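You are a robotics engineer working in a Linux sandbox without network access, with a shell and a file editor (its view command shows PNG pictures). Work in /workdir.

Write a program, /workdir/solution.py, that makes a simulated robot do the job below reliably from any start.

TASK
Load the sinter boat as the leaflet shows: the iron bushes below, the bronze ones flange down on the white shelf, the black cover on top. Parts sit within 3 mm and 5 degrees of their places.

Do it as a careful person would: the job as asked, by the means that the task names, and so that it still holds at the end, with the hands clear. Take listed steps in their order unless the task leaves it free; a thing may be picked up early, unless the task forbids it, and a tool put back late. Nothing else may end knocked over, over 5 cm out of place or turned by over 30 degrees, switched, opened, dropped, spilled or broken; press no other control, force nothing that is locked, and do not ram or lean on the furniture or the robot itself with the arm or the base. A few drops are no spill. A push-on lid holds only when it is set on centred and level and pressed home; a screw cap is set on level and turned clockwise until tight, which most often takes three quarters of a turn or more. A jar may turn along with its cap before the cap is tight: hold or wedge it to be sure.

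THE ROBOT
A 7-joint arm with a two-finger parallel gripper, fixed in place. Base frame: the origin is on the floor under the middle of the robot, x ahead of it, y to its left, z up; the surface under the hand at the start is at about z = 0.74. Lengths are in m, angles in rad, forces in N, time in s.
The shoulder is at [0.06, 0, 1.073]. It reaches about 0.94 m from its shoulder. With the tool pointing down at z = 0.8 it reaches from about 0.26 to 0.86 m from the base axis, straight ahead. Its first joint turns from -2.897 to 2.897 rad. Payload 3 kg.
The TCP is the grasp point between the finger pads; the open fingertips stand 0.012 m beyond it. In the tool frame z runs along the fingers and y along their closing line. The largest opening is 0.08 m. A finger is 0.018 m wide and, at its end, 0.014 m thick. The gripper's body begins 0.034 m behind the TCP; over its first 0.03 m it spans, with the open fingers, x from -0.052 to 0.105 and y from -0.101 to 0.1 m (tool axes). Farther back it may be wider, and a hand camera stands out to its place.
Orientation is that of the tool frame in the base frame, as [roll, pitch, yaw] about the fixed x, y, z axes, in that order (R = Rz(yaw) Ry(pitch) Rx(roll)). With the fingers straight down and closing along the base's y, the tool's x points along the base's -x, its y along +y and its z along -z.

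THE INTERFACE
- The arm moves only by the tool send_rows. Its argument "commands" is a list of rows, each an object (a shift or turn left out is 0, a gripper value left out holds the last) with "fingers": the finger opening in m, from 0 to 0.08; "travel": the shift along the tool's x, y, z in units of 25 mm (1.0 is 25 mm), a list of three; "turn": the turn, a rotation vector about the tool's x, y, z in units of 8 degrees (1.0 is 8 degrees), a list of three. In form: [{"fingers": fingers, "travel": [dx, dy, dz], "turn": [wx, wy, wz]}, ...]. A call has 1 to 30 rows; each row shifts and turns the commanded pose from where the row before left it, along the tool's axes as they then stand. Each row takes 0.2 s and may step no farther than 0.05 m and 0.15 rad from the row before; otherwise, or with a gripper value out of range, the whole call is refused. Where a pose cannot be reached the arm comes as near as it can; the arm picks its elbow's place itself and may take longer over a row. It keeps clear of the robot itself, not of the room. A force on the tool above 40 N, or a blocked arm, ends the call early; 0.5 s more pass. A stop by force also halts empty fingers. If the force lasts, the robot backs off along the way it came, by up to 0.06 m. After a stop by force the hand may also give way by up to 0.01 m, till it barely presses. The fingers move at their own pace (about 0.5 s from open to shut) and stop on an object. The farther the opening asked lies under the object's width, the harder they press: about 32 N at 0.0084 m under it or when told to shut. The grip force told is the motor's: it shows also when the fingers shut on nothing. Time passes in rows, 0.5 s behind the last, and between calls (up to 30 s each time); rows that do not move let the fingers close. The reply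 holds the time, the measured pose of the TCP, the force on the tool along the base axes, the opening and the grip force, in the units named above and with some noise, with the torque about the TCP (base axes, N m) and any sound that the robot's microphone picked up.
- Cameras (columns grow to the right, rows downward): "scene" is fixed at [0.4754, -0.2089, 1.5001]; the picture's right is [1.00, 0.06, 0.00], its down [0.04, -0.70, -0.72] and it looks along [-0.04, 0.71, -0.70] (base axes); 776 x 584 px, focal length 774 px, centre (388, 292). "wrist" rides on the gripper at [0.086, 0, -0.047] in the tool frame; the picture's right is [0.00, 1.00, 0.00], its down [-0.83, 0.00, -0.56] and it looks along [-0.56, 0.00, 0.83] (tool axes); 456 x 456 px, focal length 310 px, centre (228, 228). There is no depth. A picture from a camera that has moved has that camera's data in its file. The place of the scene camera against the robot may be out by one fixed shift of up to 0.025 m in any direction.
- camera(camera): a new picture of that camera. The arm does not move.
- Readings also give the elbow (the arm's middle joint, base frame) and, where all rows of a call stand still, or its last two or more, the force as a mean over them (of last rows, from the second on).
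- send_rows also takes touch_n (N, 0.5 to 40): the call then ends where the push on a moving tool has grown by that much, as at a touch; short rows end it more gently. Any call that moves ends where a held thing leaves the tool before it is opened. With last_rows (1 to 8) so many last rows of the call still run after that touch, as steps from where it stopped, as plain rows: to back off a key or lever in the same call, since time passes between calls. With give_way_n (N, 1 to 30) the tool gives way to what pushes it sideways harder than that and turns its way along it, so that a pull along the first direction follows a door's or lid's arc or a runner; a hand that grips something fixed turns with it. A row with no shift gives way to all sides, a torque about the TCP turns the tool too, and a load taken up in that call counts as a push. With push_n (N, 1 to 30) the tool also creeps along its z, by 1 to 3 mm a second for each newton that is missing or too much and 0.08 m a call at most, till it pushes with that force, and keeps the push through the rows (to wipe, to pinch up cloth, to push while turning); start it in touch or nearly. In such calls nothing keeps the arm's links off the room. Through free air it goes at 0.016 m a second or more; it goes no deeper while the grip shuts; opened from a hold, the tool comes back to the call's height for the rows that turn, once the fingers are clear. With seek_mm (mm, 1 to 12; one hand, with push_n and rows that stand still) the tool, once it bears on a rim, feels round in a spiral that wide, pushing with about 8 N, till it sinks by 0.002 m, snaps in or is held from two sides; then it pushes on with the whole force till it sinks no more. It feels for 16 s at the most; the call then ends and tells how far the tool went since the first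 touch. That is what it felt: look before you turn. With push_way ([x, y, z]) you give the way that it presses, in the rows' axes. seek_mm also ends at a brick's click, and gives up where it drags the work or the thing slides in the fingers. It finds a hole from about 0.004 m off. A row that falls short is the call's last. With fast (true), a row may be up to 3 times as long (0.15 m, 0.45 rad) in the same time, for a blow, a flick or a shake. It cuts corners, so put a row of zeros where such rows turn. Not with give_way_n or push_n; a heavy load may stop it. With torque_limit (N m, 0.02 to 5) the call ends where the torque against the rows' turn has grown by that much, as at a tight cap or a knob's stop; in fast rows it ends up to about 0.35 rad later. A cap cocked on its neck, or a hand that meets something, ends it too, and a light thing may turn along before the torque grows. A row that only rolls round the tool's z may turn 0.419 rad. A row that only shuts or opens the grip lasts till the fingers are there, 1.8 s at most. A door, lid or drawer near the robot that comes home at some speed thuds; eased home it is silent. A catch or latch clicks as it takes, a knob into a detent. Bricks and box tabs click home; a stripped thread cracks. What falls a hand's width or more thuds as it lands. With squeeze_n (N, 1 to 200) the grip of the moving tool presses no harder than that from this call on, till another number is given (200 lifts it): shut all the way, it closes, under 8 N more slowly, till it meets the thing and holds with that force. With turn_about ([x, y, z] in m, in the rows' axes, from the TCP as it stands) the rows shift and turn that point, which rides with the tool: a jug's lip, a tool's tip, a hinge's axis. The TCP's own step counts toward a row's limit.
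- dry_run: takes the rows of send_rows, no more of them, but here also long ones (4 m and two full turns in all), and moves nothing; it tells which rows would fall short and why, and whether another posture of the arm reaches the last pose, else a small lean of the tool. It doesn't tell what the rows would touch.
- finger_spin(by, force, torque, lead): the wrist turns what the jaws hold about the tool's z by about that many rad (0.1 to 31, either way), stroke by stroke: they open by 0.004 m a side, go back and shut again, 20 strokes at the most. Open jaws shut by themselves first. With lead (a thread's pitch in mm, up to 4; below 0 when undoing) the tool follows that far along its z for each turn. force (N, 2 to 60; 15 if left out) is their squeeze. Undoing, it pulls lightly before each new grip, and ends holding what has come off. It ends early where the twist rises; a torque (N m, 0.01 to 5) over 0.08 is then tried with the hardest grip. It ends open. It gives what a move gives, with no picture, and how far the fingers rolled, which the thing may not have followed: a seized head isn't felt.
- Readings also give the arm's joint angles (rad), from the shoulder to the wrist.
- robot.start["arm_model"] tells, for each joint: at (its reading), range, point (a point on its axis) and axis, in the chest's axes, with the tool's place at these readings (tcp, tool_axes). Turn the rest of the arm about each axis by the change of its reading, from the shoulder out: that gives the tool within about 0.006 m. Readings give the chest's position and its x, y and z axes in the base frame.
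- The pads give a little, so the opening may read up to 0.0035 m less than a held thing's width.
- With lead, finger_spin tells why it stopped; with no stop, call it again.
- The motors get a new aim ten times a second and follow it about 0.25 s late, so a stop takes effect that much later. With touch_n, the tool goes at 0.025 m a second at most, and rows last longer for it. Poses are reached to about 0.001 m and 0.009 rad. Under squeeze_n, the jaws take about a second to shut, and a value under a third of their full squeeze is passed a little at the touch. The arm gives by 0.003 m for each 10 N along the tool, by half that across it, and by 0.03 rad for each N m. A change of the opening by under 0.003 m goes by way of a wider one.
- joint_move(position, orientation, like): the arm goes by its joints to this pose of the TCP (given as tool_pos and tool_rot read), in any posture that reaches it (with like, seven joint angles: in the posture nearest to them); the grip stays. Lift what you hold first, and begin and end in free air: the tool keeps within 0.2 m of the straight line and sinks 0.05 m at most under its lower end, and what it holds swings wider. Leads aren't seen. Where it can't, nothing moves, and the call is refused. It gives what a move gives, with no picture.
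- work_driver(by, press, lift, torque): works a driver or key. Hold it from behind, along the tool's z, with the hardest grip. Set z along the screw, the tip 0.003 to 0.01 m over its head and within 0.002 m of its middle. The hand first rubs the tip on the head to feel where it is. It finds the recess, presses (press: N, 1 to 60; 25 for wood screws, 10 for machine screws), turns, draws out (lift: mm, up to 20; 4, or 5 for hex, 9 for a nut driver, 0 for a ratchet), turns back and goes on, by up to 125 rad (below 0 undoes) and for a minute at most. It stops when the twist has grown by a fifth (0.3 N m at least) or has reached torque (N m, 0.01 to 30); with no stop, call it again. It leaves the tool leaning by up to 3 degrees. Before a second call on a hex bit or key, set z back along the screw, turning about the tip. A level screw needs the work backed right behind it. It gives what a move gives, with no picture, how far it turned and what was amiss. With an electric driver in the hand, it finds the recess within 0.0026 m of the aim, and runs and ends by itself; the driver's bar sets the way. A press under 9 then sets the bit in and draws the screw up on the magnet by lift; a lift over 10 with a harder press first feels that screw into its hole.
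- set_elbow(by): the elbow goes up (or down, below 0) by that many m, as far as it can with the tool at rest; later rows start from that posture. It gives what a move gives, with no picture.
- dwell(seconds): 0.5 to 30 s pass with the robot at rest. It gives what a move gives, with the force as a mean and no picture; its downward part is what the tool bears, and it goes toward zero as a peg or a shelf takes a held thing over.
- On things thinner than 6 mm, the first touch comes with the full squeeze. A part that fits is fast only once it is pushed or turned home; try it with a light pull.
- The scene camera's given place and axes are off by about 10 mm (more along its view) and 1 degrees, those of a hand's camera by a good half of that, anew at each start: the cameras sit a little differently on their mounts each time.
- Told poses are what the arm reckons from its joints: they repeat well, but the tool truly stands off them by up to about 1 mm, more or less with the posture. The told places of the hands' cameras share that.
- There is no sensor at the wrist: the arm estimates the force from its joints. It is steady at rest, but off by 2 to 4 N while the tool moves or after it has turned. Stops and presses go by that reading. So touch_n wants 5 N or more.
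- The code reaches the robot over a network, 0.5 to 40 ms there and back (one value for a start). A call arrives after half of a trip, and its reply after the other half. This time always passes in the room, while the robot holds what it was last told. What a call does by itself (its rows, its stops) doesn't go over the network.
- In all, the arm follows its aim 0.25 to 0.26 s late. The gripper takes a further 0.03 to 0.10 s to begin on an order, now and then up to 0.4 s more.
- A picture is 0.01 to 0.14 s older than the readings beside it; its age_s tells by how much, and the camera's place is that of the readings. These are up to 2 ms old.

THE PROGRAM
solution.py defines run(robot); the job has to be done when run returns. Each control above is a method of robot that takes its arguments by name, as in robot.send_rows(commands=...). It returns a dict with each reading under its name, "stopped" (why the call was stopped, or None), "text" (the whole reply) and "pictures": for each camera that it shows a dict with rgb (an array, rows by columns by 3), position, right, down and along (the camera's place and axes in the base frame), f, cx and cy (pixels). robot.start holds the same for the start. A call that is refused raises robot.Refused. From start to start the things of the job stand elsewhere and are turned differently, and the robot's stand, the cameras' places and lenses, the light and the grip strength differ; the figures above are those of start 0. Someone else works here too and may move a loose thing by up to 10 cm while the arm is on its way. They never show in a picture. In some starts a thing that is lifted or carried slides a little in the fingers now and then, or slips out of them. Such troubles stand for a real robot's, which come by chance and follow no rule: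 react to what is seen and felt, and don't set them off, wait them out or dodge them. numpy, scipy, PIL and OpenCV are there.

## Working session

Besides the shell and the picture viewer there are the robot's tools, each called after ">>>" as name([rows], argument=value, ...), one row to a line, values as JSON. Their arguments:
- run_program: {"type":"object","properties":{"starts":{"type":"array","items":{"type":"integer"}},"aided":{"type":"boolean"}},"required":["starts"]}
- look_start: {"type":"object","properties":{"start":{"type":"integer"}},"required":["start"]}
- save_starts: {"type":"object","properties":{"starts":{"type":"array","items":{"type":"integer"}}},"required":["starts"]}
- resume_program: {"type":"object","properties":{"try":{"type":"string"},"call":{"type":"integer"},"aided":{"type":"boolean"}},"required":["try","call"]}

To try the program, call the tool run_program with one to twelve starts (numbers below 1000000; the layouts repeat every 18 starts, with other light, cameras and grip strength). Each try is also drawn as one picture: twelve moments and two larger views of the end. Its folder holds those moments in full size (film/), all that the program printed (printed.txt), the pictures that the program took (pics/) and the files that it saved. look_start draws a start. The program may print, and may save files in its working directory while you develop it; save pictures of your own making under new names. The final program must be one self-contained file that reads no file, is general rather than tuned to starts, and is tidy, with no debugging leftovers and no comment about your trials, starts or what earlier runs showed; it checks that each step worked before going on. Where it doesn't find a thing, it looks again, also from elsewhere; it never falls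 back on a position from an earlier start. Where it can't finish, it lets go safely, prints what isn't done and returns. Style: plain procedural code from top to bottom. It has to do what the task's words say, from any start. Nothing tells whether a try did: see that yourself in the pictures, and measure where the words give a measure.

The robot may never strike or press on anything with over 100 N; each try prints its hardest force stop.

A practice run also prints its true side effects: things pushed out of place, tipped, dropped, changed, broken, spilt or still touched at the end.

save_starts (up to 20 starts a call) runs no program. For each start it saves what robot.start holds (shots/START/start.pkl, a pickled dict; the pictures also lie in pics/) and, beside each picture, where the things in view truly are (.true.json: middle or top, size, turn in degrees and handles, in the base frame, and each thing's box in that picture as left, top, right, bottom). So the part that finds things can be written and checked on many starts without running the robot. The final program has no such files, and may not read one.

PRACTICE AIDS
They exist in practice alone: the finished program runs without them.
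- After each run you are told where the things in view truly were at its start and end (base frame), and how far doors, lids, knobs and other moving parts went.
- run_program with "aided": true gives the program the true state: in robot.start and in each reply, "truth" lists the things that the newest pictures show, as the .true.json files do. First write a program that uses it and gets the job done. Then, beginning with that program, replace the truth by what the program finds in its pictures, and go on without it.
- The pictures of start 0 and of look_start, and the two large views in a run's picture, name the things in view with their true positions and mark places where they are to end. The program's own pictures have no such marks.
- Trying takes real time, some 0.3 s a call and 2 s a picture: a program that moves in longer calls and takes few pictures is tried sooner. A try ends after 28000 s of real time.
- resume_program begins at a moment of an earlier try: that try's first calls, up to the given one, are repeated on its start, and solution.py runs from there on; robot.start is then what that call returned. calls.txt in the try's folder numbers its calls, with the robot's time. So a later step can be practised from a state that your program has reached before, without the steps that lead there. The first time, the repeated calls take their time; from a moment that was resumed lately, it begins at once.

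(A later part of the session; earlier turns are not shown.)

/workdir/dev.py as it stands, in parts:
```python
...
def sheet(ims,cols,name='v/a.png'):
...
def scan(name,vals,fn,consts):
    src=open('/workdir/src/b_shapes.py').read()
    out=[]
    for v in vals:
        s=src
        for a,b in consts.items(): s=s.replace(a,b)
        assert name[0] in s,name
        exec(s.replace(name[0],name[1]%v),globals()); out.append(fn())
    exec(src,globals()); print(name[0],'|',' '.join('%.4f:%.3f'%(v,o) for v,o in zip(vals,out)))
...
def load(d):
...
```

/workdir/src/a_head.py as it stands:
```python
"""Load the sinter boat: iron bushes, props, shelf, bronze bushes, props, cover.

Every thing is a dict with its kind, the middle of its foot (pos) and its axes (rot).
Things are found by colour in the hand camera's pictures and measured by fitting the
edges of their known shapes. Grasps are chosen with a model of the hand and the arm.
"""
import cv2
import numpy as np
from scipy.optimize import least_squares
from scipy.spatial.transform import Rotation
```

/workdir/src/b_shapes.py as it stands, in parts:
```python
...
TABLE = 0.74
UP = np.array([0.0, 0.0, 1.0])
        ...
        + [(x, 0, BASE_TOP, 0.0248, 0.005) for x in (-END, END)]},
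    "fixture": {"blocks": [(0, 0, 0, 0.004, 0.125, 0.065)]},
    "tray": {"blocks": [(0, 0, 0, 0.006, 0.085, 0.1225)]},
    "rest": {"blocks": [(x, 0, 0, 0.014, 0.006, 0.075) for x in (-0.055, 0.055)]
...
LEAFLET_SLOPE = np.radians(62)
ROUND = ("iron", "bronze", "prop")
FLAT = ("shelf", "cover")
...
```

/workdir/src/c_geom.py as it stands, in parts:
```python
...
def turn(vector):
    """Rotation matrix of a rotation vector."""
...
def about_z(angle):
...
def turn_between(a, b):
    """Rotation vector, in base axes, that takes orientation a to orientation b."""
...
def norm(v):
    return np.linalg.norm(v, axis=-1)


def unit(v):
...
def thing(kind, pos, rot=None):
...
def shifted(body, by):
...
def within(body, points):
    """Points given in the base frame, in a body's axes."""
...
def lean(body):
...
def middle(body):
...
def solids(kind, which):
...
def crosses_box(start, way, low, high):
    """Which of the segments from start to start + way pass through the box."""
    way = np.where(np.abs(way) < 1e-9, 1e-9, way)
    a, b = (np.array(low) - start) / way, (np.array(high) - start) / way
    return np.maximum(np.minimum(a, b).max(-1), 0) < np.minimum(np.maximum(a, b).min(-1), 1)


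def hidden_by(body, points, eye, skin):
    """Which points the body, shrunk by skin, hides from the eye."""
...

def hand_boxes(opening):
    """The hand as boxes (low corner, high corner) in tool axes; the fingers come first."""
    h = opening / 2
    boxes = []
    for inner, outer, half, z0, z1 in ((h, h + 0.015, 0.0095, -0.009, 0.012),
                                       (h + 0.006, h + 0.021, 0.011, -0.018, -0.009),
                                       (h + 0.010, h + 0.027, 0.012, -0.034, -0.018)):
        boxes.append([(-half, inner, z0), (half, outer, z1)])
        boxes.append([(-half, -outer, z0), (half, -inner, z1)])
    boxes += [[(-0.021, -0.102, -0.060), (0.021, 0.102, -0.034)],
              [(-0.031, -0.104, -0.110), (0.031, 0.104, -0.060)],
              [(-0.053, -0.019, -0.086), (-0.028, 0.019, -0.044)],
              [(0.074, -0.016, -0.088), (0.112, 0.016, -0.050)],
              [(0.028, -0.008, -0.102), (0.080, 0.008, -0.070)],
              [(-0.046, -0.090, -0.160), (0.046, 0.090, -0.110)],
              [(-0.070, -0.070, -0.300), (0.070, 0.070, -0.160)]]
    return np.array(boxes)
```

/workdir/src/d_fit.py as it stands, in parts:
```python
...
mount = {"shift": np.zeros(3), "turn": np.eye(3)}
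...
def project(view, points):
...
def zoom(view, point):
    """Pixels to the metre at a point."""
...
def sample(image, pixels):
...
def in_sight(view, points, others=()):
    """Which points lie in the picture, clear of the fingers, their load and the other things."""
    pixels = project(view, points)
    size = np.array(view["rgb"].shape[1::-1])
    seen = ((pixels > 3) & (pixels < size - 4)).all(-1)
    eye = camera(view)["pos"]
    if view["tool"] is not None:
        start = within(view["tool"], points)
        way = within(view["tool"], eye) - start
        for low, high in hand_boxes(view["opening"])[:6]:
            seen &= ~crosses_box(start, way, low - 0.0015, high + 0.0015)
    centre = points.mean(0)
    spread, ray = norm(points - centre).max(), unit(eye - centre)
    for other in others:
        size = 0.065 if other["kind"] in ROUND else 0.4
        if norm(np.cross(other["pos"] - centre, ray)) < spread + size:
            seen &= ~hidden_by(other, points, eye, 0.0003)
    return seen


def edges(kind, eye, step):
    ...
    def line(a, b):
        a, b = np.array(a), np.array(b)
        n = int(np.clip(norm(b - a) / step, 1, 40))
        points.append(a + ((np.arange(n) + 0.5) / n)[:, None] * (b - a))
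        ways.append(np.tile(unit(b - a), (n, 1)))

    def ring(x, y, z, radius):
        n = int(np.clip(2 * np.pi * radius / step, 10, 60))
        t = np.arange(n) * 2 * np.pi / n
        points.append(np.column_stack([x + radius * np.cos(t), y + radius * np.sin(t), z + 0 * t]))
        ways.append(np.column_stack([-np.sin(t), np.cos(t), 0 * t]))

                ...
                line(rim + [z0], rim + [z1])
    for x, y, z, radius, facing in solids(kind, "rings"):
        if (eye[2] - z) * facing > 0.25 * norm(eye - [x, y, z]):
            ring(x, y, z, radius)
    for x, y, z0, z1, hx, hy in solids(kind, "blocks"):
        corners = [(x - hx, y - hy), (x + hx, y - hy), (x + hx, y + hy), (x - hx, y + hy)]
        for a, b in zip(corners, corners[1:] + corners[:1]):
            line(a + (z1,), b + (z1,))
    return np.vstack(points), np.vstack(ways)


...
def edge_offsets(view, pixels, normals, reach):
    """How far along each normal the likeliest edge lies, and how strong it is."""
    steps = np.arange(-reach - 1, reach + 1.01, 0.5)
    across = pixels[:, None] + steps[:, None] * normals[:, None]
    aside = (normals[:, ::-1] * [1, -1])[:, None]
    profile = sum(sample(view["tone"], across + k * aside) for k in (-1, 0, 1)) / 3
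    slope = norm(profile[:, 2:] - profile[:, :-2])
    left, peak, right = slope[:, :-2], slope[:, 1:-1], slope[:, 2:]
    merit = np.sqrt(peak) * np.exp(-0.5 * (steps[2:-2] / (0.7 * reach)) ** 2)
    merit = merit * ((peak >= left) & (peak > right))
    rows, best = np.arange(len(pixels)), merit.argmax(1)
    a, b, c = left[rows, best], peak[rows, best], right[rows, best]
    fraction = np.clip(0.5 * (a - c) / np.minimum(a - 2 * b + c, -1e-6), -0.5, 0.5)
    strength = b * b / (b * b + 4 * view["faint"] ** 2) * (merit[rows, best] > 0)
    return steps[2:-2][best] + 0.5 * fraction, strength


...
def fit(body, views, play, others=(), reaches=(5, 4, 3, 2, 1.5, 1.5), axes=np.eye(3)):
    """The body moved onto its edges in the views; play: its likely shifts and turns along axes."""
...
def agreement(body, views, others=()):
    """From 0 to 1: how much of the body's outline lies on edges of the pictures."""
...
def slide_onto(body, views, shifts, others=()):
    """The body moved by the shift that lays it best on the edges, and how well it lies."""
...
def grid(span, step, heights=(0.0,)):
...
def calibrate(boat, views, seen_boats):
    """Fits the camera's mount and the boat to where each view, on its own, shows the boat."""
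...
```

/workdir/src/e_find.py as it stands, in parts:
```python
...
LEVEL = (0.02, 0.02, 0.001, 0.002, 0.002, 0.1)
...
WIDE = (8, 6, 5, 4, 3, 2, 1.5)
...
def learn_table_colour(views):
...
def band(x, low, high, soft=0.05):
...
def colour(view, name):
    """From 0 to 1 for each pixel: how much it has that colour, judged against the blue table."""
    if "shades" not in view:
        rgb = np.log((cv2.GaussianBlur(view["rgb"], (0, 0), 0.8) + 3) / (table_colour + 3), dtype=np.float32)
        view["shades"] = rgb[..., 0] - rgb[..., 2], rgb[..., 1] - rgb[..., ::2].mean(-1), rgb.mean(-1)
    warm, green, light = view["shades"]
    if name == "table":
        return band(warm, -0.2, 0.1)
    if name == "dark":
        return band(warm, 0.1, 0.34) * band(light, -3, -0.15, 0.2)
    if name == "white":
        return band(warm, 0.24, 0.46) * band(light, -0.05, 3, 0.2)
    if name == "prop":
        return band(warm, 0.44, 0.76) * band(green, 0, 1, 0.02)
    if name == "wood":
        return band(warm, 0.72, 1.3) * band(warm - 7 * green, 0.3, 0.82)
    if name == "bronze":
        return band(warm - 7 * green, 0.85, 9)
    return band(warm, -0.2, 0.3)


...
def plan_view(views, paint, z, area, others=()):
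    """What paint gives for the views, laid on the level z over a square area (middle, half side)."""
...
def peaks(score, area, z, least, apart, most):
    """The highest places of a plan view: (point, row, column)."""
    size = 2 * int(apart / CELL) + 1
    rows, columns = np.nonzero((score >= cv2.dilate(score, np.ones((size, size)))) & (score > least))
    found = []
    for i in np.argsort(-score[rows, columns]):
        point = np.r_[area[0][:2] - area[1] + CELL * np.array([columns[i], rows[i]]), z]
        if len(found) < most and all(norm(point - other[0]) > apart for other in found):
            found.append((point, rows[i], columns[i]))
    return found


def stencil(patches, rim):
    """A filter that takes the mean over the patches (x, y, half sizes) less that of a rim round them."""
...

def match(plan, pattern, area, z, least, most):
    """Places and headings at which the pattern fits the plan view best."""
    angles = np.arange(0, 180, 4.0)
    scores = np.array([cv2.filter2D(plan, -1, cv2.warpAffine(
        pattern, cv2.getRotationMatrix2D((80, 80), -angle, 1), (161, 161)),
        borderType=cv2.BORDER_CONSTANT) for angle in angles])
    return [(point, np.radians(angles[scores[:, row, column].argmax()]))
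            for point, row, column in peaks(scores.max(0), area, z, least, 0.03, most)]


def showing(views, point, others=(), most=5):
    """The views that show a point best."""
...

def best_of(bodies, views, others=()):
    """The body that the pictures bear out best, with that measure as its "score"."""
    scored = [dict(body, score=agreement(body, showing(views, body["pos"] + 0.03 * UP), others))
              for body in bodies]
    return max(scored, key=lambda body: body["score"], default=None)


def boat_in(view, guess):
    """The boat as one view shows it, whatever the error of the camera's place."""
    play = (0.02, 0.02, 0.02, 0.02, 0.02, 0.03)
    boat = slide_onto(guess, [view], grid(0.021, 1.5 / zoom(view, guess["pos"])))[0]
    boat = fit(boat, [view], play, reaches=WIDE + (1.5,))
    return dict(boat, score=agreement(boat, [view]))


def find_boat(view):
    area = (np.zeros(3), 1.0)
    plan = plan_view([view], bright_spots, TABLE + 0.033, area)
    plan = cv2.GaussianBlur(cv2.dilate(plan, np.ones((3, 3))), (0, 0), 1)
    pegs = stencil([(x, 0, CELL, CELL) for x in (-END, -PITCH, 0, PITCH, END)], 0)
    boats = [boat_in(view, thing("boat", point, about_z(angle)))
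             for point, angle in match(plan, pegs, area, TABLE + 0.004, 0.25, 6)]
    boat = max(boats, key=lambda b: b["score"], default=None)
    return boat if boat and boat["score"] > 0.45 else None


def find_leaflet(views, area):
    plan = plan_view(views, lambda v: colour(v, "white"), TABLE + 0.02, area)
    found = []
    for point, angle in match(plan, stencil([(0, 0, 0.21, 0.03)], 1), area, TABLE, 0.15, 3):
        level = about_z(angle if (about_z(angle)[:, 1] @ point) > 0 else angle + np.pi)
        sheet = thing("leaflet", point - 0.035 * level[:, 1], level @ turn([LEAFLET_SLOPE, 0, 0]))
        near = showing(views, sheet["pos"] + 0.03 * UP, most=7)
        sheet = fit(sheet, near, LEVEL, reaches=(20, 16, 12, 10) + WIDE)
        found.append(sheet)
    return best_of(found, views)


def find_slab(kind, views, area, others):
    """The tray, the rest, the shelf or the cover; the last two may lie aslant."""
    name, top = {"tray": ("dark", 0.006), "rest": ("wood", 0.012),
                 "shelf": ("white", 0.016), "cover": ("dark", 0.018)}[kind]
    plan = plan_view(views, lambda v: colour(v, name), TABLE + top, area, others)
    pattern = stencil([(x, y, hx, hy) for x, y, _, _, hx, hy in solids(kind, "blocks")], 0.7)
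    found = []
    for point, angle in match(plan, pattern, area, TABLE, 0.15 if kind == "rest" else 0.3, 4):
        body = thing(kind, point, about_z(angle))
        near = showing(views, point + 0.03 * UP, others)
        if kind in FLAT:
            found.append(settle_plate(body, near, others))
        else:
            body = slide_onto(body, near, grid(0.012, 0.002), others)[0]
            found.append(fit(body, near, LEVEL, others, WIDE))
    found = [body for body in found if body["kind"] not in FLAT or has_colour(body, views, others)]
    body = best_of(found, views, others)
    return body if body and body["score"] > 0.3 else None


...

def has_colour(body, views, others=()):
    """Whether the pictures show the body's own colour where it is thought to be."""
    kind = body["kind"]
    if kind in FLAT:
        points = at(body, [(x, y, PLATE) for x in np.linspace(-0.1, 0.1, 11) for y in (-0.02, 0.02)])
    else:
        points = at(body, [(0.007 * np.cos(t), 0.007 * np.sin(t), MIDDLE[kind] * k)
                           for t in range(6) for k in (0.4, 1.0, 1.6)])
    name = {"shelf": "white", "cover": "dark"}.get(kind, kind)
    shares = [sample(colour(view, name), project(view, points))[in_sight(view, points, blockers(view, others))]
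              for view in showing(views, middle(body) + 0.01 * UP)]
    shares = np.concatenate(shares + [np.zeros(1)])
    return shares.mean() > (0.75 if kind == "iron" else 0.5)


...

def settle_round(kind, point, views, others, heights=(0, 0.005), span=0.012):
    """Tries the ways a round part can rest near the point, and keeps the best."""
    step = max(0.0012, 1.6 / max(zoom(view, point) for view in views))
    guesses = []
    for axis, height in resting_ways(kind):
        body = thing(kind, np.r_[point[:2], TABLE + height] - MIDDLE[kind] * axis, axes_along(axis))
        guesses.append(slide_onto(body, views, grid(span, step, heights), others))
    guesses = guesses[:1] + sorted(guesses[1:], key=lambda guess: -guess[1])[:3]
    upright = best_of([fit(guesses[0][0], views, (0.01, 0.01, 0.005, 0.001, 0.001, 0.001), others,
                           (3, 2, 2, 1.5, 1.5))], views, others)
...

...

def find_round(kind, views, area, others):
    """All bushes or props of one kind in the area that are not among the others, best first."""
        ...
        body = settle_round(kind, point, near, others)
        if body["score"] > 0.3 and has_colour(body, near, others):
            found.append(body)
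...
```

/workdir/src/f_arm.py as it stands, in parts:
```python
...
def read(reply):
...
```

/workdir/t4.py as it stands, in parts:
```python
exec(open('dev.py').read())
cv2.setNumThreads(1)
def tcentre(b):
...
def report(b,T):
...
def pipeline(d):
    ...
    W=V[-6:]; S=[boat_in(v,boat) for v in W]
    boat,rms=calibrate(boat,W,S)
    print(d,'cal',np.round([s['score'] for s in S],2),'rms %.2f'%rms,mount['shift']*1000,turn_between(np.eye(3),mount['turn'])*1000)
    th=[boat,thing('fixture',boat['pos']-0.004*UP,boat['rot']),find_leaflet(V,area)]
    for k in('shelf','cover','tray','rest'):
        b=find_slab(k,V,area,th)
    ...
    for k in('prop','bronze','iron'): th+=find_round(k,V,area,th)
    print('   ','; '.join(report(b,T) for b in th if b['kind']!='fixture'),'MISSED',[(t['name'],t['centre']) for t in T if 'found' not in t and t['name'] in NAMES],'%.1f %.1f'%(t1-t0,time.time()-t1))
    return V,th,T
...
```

```bash
cd /workdir; cat > t5.py <<'EOF'
exec(open('dev.py').read())
ims=[]
for d in ['runs/007_start7','runs/007_start13','runs/007_start8']:
    L,V,T,_=load(d); learn_table_colour(V[:-6])
    b=[t for t in T if t['name']=='sinter boat base'][0]; area=(np.array(b['centre']),0.62)
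    ims.append(np.dstack([plan_view(V,lambda v:v['rgb'][...,c],0.756,area) for c in range(3)]).astype(np.uint8))
    ims.append((np.dstack([plan_view(V,lambda v:colour(v,c),0.756,area) for c in('white','dark','table')])*255).astype(np.uint8))
    ims.append((np.dstack([plan_view(V,busy_spots,0.756,area)*2]*3).clip(0,1)*255).astype(np.uint8))
    v=V[9]; colour(v,'white'); l=[t for t in T if t['name']=='leaflet'][0]
    P=np.array(l['centre'])+about_z(np.radians(l['yaw']))@[0,-0.092,-0.125]+np.outer(np.linspace(-.1,.1,5),about_z(np.radians(l['yaw']))[:,0])
    print(np.array([sample(s,project(v,P)) for s in v['shades']]).round(2).tolist())
sheet(ims,3)
EOF
python3 t5.py
```

```text
[[0.20000000298023224, 0.23000000417232513, 0.23999999463558197, 0.25, 0.25999999046325684], [0.009999999776482582, 0.0, 0.009999999776482582, -0.0, 0.0], [-0.07000000029802322, -0.019999999552965164, 0.05000000074505806, 0.14000000059604645, 0.12999999523162842]]
[[0.3400000035762787, 0.3499999940395355, 0.3499999940395355, 0.3400000035762787, 0.3400000035762787], [-0.009999999776482582, -0.009999999776482582, -0.009999999776482582, -0.009999999776482582, -0.009999999776482582], [0.27000001072883606, 0.25999999046325684, 0.23000000417232513, 0.1899999976158142, 0.2199999988079071]]
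[[0.3199999928474426, 0.3199999928474426, 0.33000001311302185, 0.3199999928474426, 0.3199999928474426], [-0.0, -0.009999999776482582, -0.0, -0.009999999776482582, -0.0], [0.2800000011920929, 0.30000001192092896, 0.36000001430511475, 0.4000000059604645, 0.38999998569488525]]
```

View /workdir/v/a.png

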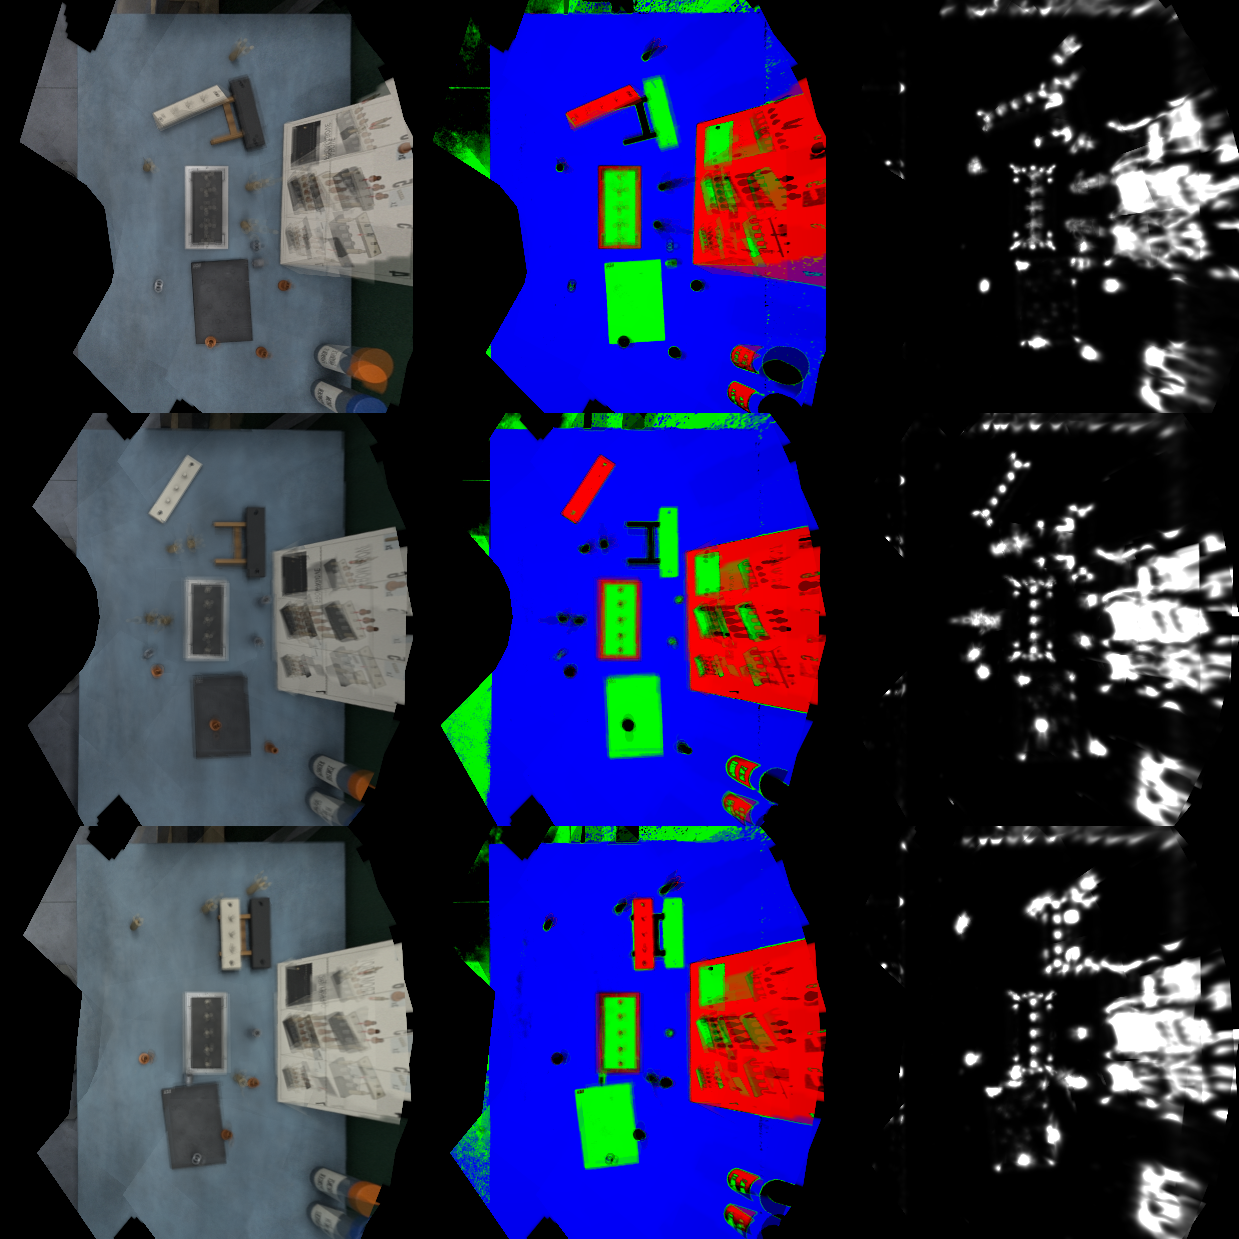

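```bash
cd /workdir; python3 - <<'EOF'
import re
def sub(f,a,b,n=1):
    s=open(f).read(); assert a in s,(f,a); open(f,'w').write(s.replace(a,b))
sub('src/b_shapes.py','''"fixture": {"blocks": [(0, 0, 0, 0.004, 0.125, 0.065)]},''','''"fixture": {"blocks": [(0, 0, 0, 0.004, 0.125, 0.065)]
                + [(x, y, 0.004, 0.012, 0.019, 0.014) for x in (-0.095, 0.095) for y in (-0.04, 0.04)]},''')
sub('src/c_geom.py','''def hand_boxes(opening):''','''def outside(excess):
    """Signed distance to a box, from how far a point lies beyond each pair of its faces."""
    return norm(np.maximum(excess, 0)) + np.minimum(excess.max(-1), 0)


def gap(body, points):
    """Signed distance of each point to the body."""
    local = within(body, points)
    gaps = [outside(np.abs(local - [x, y, (z0 + z1) / 2]) - [hx, hy, (z1 - z0) / 2])
            for x, y, z0, z1, hx, hy in solids(body["kind"], "blocks")]
    gaps += [outside(np.stack([norm(local[..., :2] - [x, y]) - radius,
                               np.abs(local[..., 2] - (z0 + z1) / 2) - (z1 - z0) / 2], -1))
             for x, y, z0, z1, radius in solids(body["kind"], "rods")]
    return np.min(gaps, 0)


@functools.lru_cache(maxsize=64)
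def hand_boxes(opening):''')
sub('src/a_head.py','import cv2\n','import functools\n\nimport cv2\n')
sub('src/c_geom.py','''    return np.linalg.norm(v, axis=-1)''','''    v = np.asarray(v)
    return np.sqrt(np.einsum("...i,...i", v, v))''')
sub('src/c_geom.py','''    a, b = (np.array(low) - start) / way, (np.array(high) - start) / way''','''    a, b = (low - start) / way, (high - start) / way''')
sub('src/d_fit.py','''        for low, high in hand_boxes(view["opening"])[:6]:
            seen &= ~crosses_box(start, way, low - 0.0015, high + 0.0015)
''','''        fingers = hand_boxes(view["opening"])[:6, :, None]
        seen &= ~crosses_box(start, way, fingers[:, 0] - margin, fingers[:, 1] + margin).any(0)
''')
sub('src/d_fit.py','''    if view["tool"] is not None:
        start =''','''    if not seen.any():
        return seen
    if view["tool"] is not None:
        margin = view.get("margin", 0.0015)
        start =''')
sub('src/d_fit.py','''    centre = points.mean(0)
    spread, ray = norm(points - centre).max(), unit(eye - centre)
    for other in others:
        size = 0.065 if other["kind"] in ROUND else 0.4
        if norm(np.cross(other["pos"] - centre, ray)) < spread + size:
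            seen &= ~hidden_by(other, points, eye, 0.0003)
''','''    centre = points.mean(0)
    spread, ray = norm(points - centre).max(), unit(eye - centre)
    for other in others:
        to_other = other["pos"] - centre
        size = 0.065 if other["kind"] in ROUND else 0.37 if other["kind"] == "leaflet" else 0.15
        if norm(to_other - ray * max(to_other @ ray, 0)) < spread + size:
            seen &= ~hidden_by(other, points, eye, 0.0003)
''')
sub('src/d_fit.py','''    return np.vstack(points), np.vstack(ways)''','''    return np.concatenate(points), np.concatenate(ways)''')
sub('src/d_fit.py','''        n = int(np.clip(norm(b - a) / step, 1, 40))
        points.append(a + ((np.arange(n) + 0.5) / n)[:, None] * (b - a))
        ways.append(np.tile(unit(b - a), (n, 1)))''','''        length = norm(b - a)
        n = int(min(max(length / step, 1), 40))
        points.append(a + ((np.arange(n) + 0.5) / n)[:, None] * (b - a))
        ways.append(np.ones((n, 1)) * (b - a) / length)''')
sub('src/d_fit.py','int(np.clip(2 * np.pi * radius / step, 10, 60))','int(min(max(2 * np.pi * radius / step, 10), 60))')
sub('src/d_fit.py','''    profile = sum(sample(view["tone"], across + k * aside) for k in (-1, 0, 1)) / 3''','''    profile = sample(view["tone"], np.array([across - aside, across, across + aside])).mean(0)''')
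sub('src/e_find.py','''def match(plan, pattern, area, z, least, most):
    """Places and headings at which the pattern fits the plan view best."""
    angles = np.arange(0, 180, 4.0)
    scores = np.array([cv2.filter2D(plan, -1, cv2.warpAffine(
        pattern, cv2.getRotationMatrix2D((80, 80), -angle, 1), (161, 161)),
        borderType=cv2.BORDER_CONSTANT) for angle in angles])''','''def match(plan, pattern, area, z, least, most, degrees=180):
    """Places and headings at which the pattern fits the plan view best."""
    angles = np.arange(0, degrees, 3.0)
    scores = np.array([cv2.filter2D(plan, -1, cv2.warpAffine(
        pattern, cv2.getRotationMatrix2D((80, 80), -angle, 1), (161, 161)),
        borderType=cv2.BORDER_CONSTANT) for angle in angles])''')
s=open('src/e_find.py').read()
a=s.index('def find_leaflet');b=s.index('def find_slab')
s=s[:a]+'''def find_leaflet(views, area):
    plan = plan_view(views, lambda view: colour(view, "white"), TABLE, area)
    pattern = stencil([(0, 0.015, 0.213, 0.015)], 1)
    pattern[91:] = 0
    pattern = pattern + stencil([(0, 0.08, 0.21, 0.05)], 0)
    found = []
    for point, angle in match(plan, np.float32(pattern), area, TABLE, 0.5, 3, 360):
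        sheet = thing("leaflet", point, about_z(angle) @ turn([LEAFLET_SLOPE, 0, 0]))
        found.append(fit(sheet, showing(views, point + 0.03 * UP, most=7), LEVEL, reaches=(12, 10) + WIDE))
    return best_of(found, views)


'''+s[b:]
s=s.replace('''    boat = slide_onto(guess, [view], grid(0.021, 1.5 / zoom(view, guess["pos"])))[0]
    boat = fit(boat, [view], play, reaches=WIDE + (1.5,))
    return dict(boat, score=agreement(boat, [view]))''','''    shifts = grid(span, 2 / zoom(view, guess["pos"]))
    boats = [slide_onto(shifted(guess, k * span * UP), [view], shifts)[0] for k in (-0.6, -0.3, 0, 0.3, 0.6)]
    return best_of([fit(boat, [view], play, reaches=(5, 4, 3, 2, 1.5, 1.5)) for boat in boats], [view])''').replace('def boat_in(view, guess):','def boat_in(view, guess, span=0.021):')
s=s.replace('band(warm, 0.24, 0.46) * band(light, -0.05, 3, 0.2)','band(warm, 0.22, 0.46) * band(light, -0.1, 3, 0.2)')
s=s.replace('''    scored = [dict(body, score=agreement(body, showing(views, body["pos"] + 0.03 * UP), others))
              for body in bodies]''','''    scored = [dict(body, score=agreement(body, views, others)) for body in bodies]''')
s=s.replace('''        found.append(fit(sheet, showing(views, point + 0.03 * UP, most=7), LEVEL, reaches=(12, 10) + WIDE))
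    return best_of(found, views)''','''        near = showing(views, point + 0.03 * UP, most=7)
        found.append(best_of([fit(sheet, near, LEVEL, reaches=(12, 10) + WIDE)], near))
    return highest(found, 0.2)''')
s=s.replace('''            found.append(fit(body, near, LEVEL, others, WIDE))
    found = [body for body in found if body["kind"] not in FLAT or has_colour(body, views, others)]
    body = best_of(found, views, others)
    return body if body and body["score"] > 0.3 else None''','''            found.append(best_of([fit(body, near, LEVEL, others, WIDE)], near, others))
    return highest([body for body in found if kind not in FLAT or plausible(body, views, others)], 0.35)''')
s=s.replace('''    boat = max(boats, key=lambda b: b["score"], default=None)
    return boat if boat and boat["score"] > 0.45 else None''','''    return highest(boats, 0.45)''')
s=s.replace('''def best_of(''','''def highest(bodies, least=-1.0):
    return max((body for body in bodies if body["score"] > least), key=lambda body: body["score"], default=None)


def best_of(''')
s=s.replace('''    scored = [dict(body, score=agreement(body, views, others)) for body in bodies]
    return max(scored, key=lambda body: body["score"], default=None)''','''    return highest([dict(body, score=agreement(body, views, others)) for body in bodies])''')
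s=s.replace('''def has_colour(body, views, others=()):
    """Whether the pictures show the body's own colour where it is thought to be."""
    kind = body["kind"]
''','''def plausible(body, views, others=()):
    """Whether the body has room where it is thought to be, and the pictures show its colour there."""
    kind = body["kind"]
    room = 0.007 if kind in ROUND else 0.0
    if middle(body)[2] < TABLE + room or any(gap(other, middle(body)) < room for other in others):
        return False
''').replace('has_colour(body, near, others)','plausible(body, near, others)')
s=s.replace('''def settle_round(kind, point, views, others, heights=(0, 0.005), span=0.012):
    """Tries the ways a round part can rest near the point, and keeps the best."""
''','''def settle_round(kind, point, views, others, heights=(0, 0.005)):
    """Tries the ways a round part can rest near the point, and keeps the best."""
    span = 0.02 if kind == "prop" else 0.012
''')
s=s.replace('''    found = []
    for point, _, _ in peaks(plan, area, TABLE + 0.016, 0.12 if kind == "iron" else 0.3, 0.015, 60):
        near = showing(views, point + 0.012 * UP, others, 4)
        taken = [b for b in list(others) + found if b["kind"] in ROUND and norm(middle(b) - point) < 0.018]
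        if taken or not near or norm(point[:2]) > 1.02:
            continue
''','''    plan *= on_table(views, area)
    found = []
    for point, _, _ in peaks(plan, area, TABLE + 0.016, 0.2 if kind == "iron" else 0.3, 0.015, 80):
        near = showing(views, point + 0.012 * UP, others, 4)
        taken = any(gap(other, point) < 0.004 for other in list(others) + found)
        if taken or not near or norm(point[:2]) > 1.02:
            continue
''')
s=s.replace('''def find_round(''','''def on_table(views, area):
    """1 in the cells of the area's plan view that the table's top spans."""
    blue = plan_view(views, lambda view: colour(view, "table"), TABLE, area)
    blue = cv2.morphologyEx(np.uint8(blue > 0.6), cv2.MORPH_OPEN, np.ones((7, 7)))
    patches = cv2.findContours(blue, cv2.RETR_EXTERNAL, cv2.CHAIN_APPROX_SIMPLE)[0]
    top = np.zeros_like(blue)
    if patches:
        cv2.fillConvexPoly(top, cv2.convexHull(max(patches, key=cv2.contourArea)), 1)
    return cv2.erode(top, np.ones((5, 5)))


def find_round(''')
open('src/e_find.py','w').write(s)
sub('t4.py','''    boat,rms=calibrate(boat,W,S)
''','''    boat,rms=calibrate(boat,W,S)
    S=[boat_in(v,boat,0.005) for v in W]
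    boat,rms=calibrate(boat,W,S)
''')
sub('t4.py',"print(d,'cal',np.round([s['score'] for s in S],2),'rms %.2f'%rms,mount['shift']*1000,turn_between(np.eye(3),mount['turn'])*1000)","print(d[5:],'cal %.2f'%min(s['score'] for s in S),'rms %.2f'%rms,end=' ')")
sub('t4.py',"if b['kind']!='fixture')","if b['kind']!='fixture' and (ALL or 'FALSE' in report(b,T) or b['kind'] in('boat','leaflet','iron') or b['score']<0.55 or lean(b)>.03))")
sub('t4.py',"cv2.setNumThreads(1)","cv2.setNumThreads(1); ALL=0")
sub('t4.py',"    print('   ',","    [report(b,T) for b in th if b['kind']!='fixture']; print('   ',")
EOF
cat > par.sh <<'EOF'
#!/bin/bash
s=$1; shift; printf '%s\n' "$@" | OMP_NUM_THREADS=1 OPENBLAS_NUM_THREADS=1 xargs -P2 -I{} sh -c "python3 $s {} 2>&1 | cat > /tmp/par_\$\$.txt; cat /tmp/par_\$\$.txt"
EOF
chmod +x par.sh; ./par.sh t4.py runs/00[67]_start*
```

```text
006_start4 cal 0.77 rms 0.15     bo 0.9/-1.6 s0.00; leaflet FALSE(1.01 0.20 l62 s0.22); pr 1.7/-1.7 s0.52; pr 0.5/0.0 s0.49; br 0.9/-0.6 l15/16 s0.66; br 1.3/-0.9 l16/18 s0.63; ir 1.6/-0.2 s0.62; ir 1.8/-2.2 s0.52; ir 2.1/-1.2 s0.48 MISSED [('leaflet', [0.904, -0.02, 0.873])] 13.0 13.2
006_start1 cal 0.81 rms 0.39     bo 2.0/0.0 s0.00; leaflet FALSE(1.03 0.28 l62 s0.29); sh 2.5/0.5 l5/5 s0.60; pr 0.6/3.9 s0.50; pr 2.3/0.4 s0.48; prop FALSE(0.54 -0.57 l91 s0.34); br 1.0/-0.4 s0.53; br 2.1/2.2 l8/12 s0.52; ir 1.2/-0.6 s0.70; ir 1.0/-0.3 s0.66; ir 1.2/0.0 s0.46; iron FALSE(0.26 0.03 l86 s0.35) MISSED [('leaflet', [0.947, 0.063, 0.873])] 13.3 14.9
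007_start0 cal 0.72 rms 0.23     bo 0.1/-0.5 s0.00; le 3.8/3.1 s0.74; pr 0.5/1.2 s0.52; pr 0.8/1.0 s0.50; prop FALSE(0.76 0.02 l88 s0.33); ir 1.9/-0.7 s0.67; ir 0.7/0.6 s0.50; ir 1.8/1.5 s0.49; iron FALSE(0.31 0.13 l82 s0.41); iron FALSE(0.99 0.25 l89 s0.32) MISSED [] 13.4 18.1
007_start11 cal 0.79 rms 0.11     bo 0.9/-0.6 s0.00; le 0.8/4.5 s0.82; sh 1.7/2.0 l18/20 s0.65; prop FALSE(0.42 -0.82 l96 s0.38); ir 1.1/0.1 s0.62; ir 1.2/0.2 s0.58; ir 1.1/0.6 s0.56; iron FALSE(0.99 -0.11 l37 s0.38); iron FALSE(0.43 -0.82 l89 s0.33) MISSED [] 13.1 18.8
007_start15 cal 0.77 rms 0.15 Traceback (most recent call last):
  File "/workdir/t4.py", line 35, in <module>
    for d in (sys.argv[1:] or sorted(glob.glob('runs/00[67]_start*'))): pipeline(d)
                                                                        ~~~~~~~~^^^
  File "/workdir/t4.py", line 28, in pipeline
    b=find_slab(k,V,area,th)
  File "/workdir/src/e_find.py", line 158, in find_slab
    plan = plan_view(views, lambda v: colour(v, name), TABLE + top, area, others)
  File "/workdir/src/e_find.py", line 66, in plan_view
    clear = in_sight(view, ground.reshape(-1, 3), blockers(view, others)).reshape(pixels.shape[:2])
            ~~~~~~~~^^^^^^^^^^^^^^^^^^^^^^^^^^^^^^^^^^^^^^^^^^^^^^^^^^^^^
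  File "/workdir/src/d_fit.py", line 75, in in_sight
    to_other = other["pos"] - centre
               ~~~~~^^^^^^^
TypeError: 'NoneType' object is not subscriptable
007_start13 cal 0.72 rms 0.24     bo 1.1/-1.0 s0.00; leaflet FALSE(1.04 0.26 l61 s0.42); pr 1.3/1.0 s0.49; br 2.8/-1.3 s0.53; ir 2.1/-0.4 s0.65; ir 0.5/0.1 s0.60; ir 1.8/-0.5 s0.56; iron FALSE(0.94 -0.16 l84 s0.44) MISSED [('leaflet', [0.963, 0.016, 0.873])] 14.8 16.8
007_start2 cal 0.70 rms 0.22     bo 0.9/-1.4 s0.00; le 6.6/2.4 s0.59; shelf FALSE(0.80 0.53 l12 s0.57); tr 2.2/-0.7 s0.38; re 2.7/0.5 s0.49; pr 4.4/-1.7 s0.47; pr 4.6/-0.2 s0.41; pr 3.3/-1.4 s0.36; ir 2.5/-1.2 s0.55; ir 4.1/3.4 l18/0 s0.32 MISSED [('long iron bush', [0.237, 0.747, 0.76]), ('flanged bronze bush', [0.282, 0.711, 0.757]), ('ceramic shelf', [0.73, 0.062, 0.75])] 13.5 16.5
007_start3 cal 0.78 rms 0.15 Traceback (most recent call last):
  File "/workdir/t4.py", line 35, in <module>
    for d in (sys.argv[1:] or sorted(glob.glob('runs/00[67]_start*'))): pipeline(d)
                                                                        ~~~~~~~~^^^
  File "/workdir/t4.py", line 28, in pipeline
    b=find_slab(k,V,area,th)
  File "/workdir/src/e_find.py", line 158, in find_slab
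    plan = plan_view(views, lambda v: colour(v, name), TABLE + top, area, others)
  File "/workdir/src/e_find.py", line 66, in plan_view
    clear = in_sight(view, ground.reshape(-1, 3), blockers(view, others)).reshape(pixels.shape[:2])
            ~~~~~~~~^^^^^^^^^^^^^^^^^^^^^^^^^^^^^^^^^^^^^^^^^^^^^^^^^^^^^
  File "/workdir/src/d_fit.py", line 75, in in_sight
    to_other = other["pos"] - centre
               ~~~~~^^^^^^^
TypeError: 'NoneType' object is not subscriptable
007_start6 cal 0.76 rms 0.18 Traceback (most recent call last):
  File "/workdir/t4.py", line 35, in <module>
    for d in (sys.argv[1:] or sorted(glob.glob('runs/00[67]_start*'))): pipeline(d)
                                                                        ~~~~~~~~^^^
  File "/workdir/t4.py", line 28, in pipeline
    b=find_slab(k,V,area,th)
  File "/workdir/src/e_find.py", line 158, in find_slab
    plan = plan_view(views, lambda v: colour(v, name), TABLE + top, area, others)
  File "/workdir/src/e_find.py", line 66, in plan_view
    clear = in_sight(view, ground.reshape(-1, 3), blockers(view, others)).reshape(pixels.shape[:2])
            ~~~~~~~~^^^^^^^^^^^^^^^^^^^^^^^^^^^^^^^^^^^^^^^^^^^^^^^^^^^^^
  File "/workdir/src/d_fit.py", line 75, in in_sight
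    to_other = other["pos"] - centre
               ~~~~~^^^^^^^
TypeError: 'NoneType' object is not subscriptable
007_start5 cal 0.77 rms 0.18     bo 0.3/-1.3 s0.00; leaflet FALSE(1.04 0.19 l61 s0.44); br 1.2/0.6 l16/16 s0.80; ir 0.7/0.2 s0.69; ir 0.8/-0.3 s0.66; ir 0.9/-0.7 s0.63; iron FALSE(0.95 -0.25 l38 s0.47) MISSED [('leaflet', [0.965, -0.05, 0.873])] 13.4 18.9
007_start7 cal 0.75 rms 0.42     bo 1.0/-1.9 s0.00; le 1.4/2.5 s0.86; sh 1.2/-1.5 l22/23 s0.67; ir 2.0/-0.4 s0.59; ir 1.3/-2.0 s0.56; ir 1.2/-1.3 l87/90 s0.46; iron FALSE(0.97 0.29 l89 s0.32) MISSED [] 15.9 17.7
007_start8 cal 0.67 rms 0.25     bo 0.2/-1.5 s0.00; leaflet FALSE(1.04 0.21 l62 s0.27); sh 1.7/-0.3 l1/0 s0.64; br 0.9/0.0 l18/18 s0.49; ir 0.8/-1.4 s0.58; ir 1.0/-0.0 s0.55; ir 1.3/-1.0 l85/80 s0.49; iron FALSE(0.95 -0.21 l85 s0.42); iron FALSE(0.92 -0.21 l85 s0.31); iron FALSE(0.51 -0.62 l89 s0.31) MISSED [('leaflet', [0.969, -0.035, 0.873])] 14.1 11.2
```

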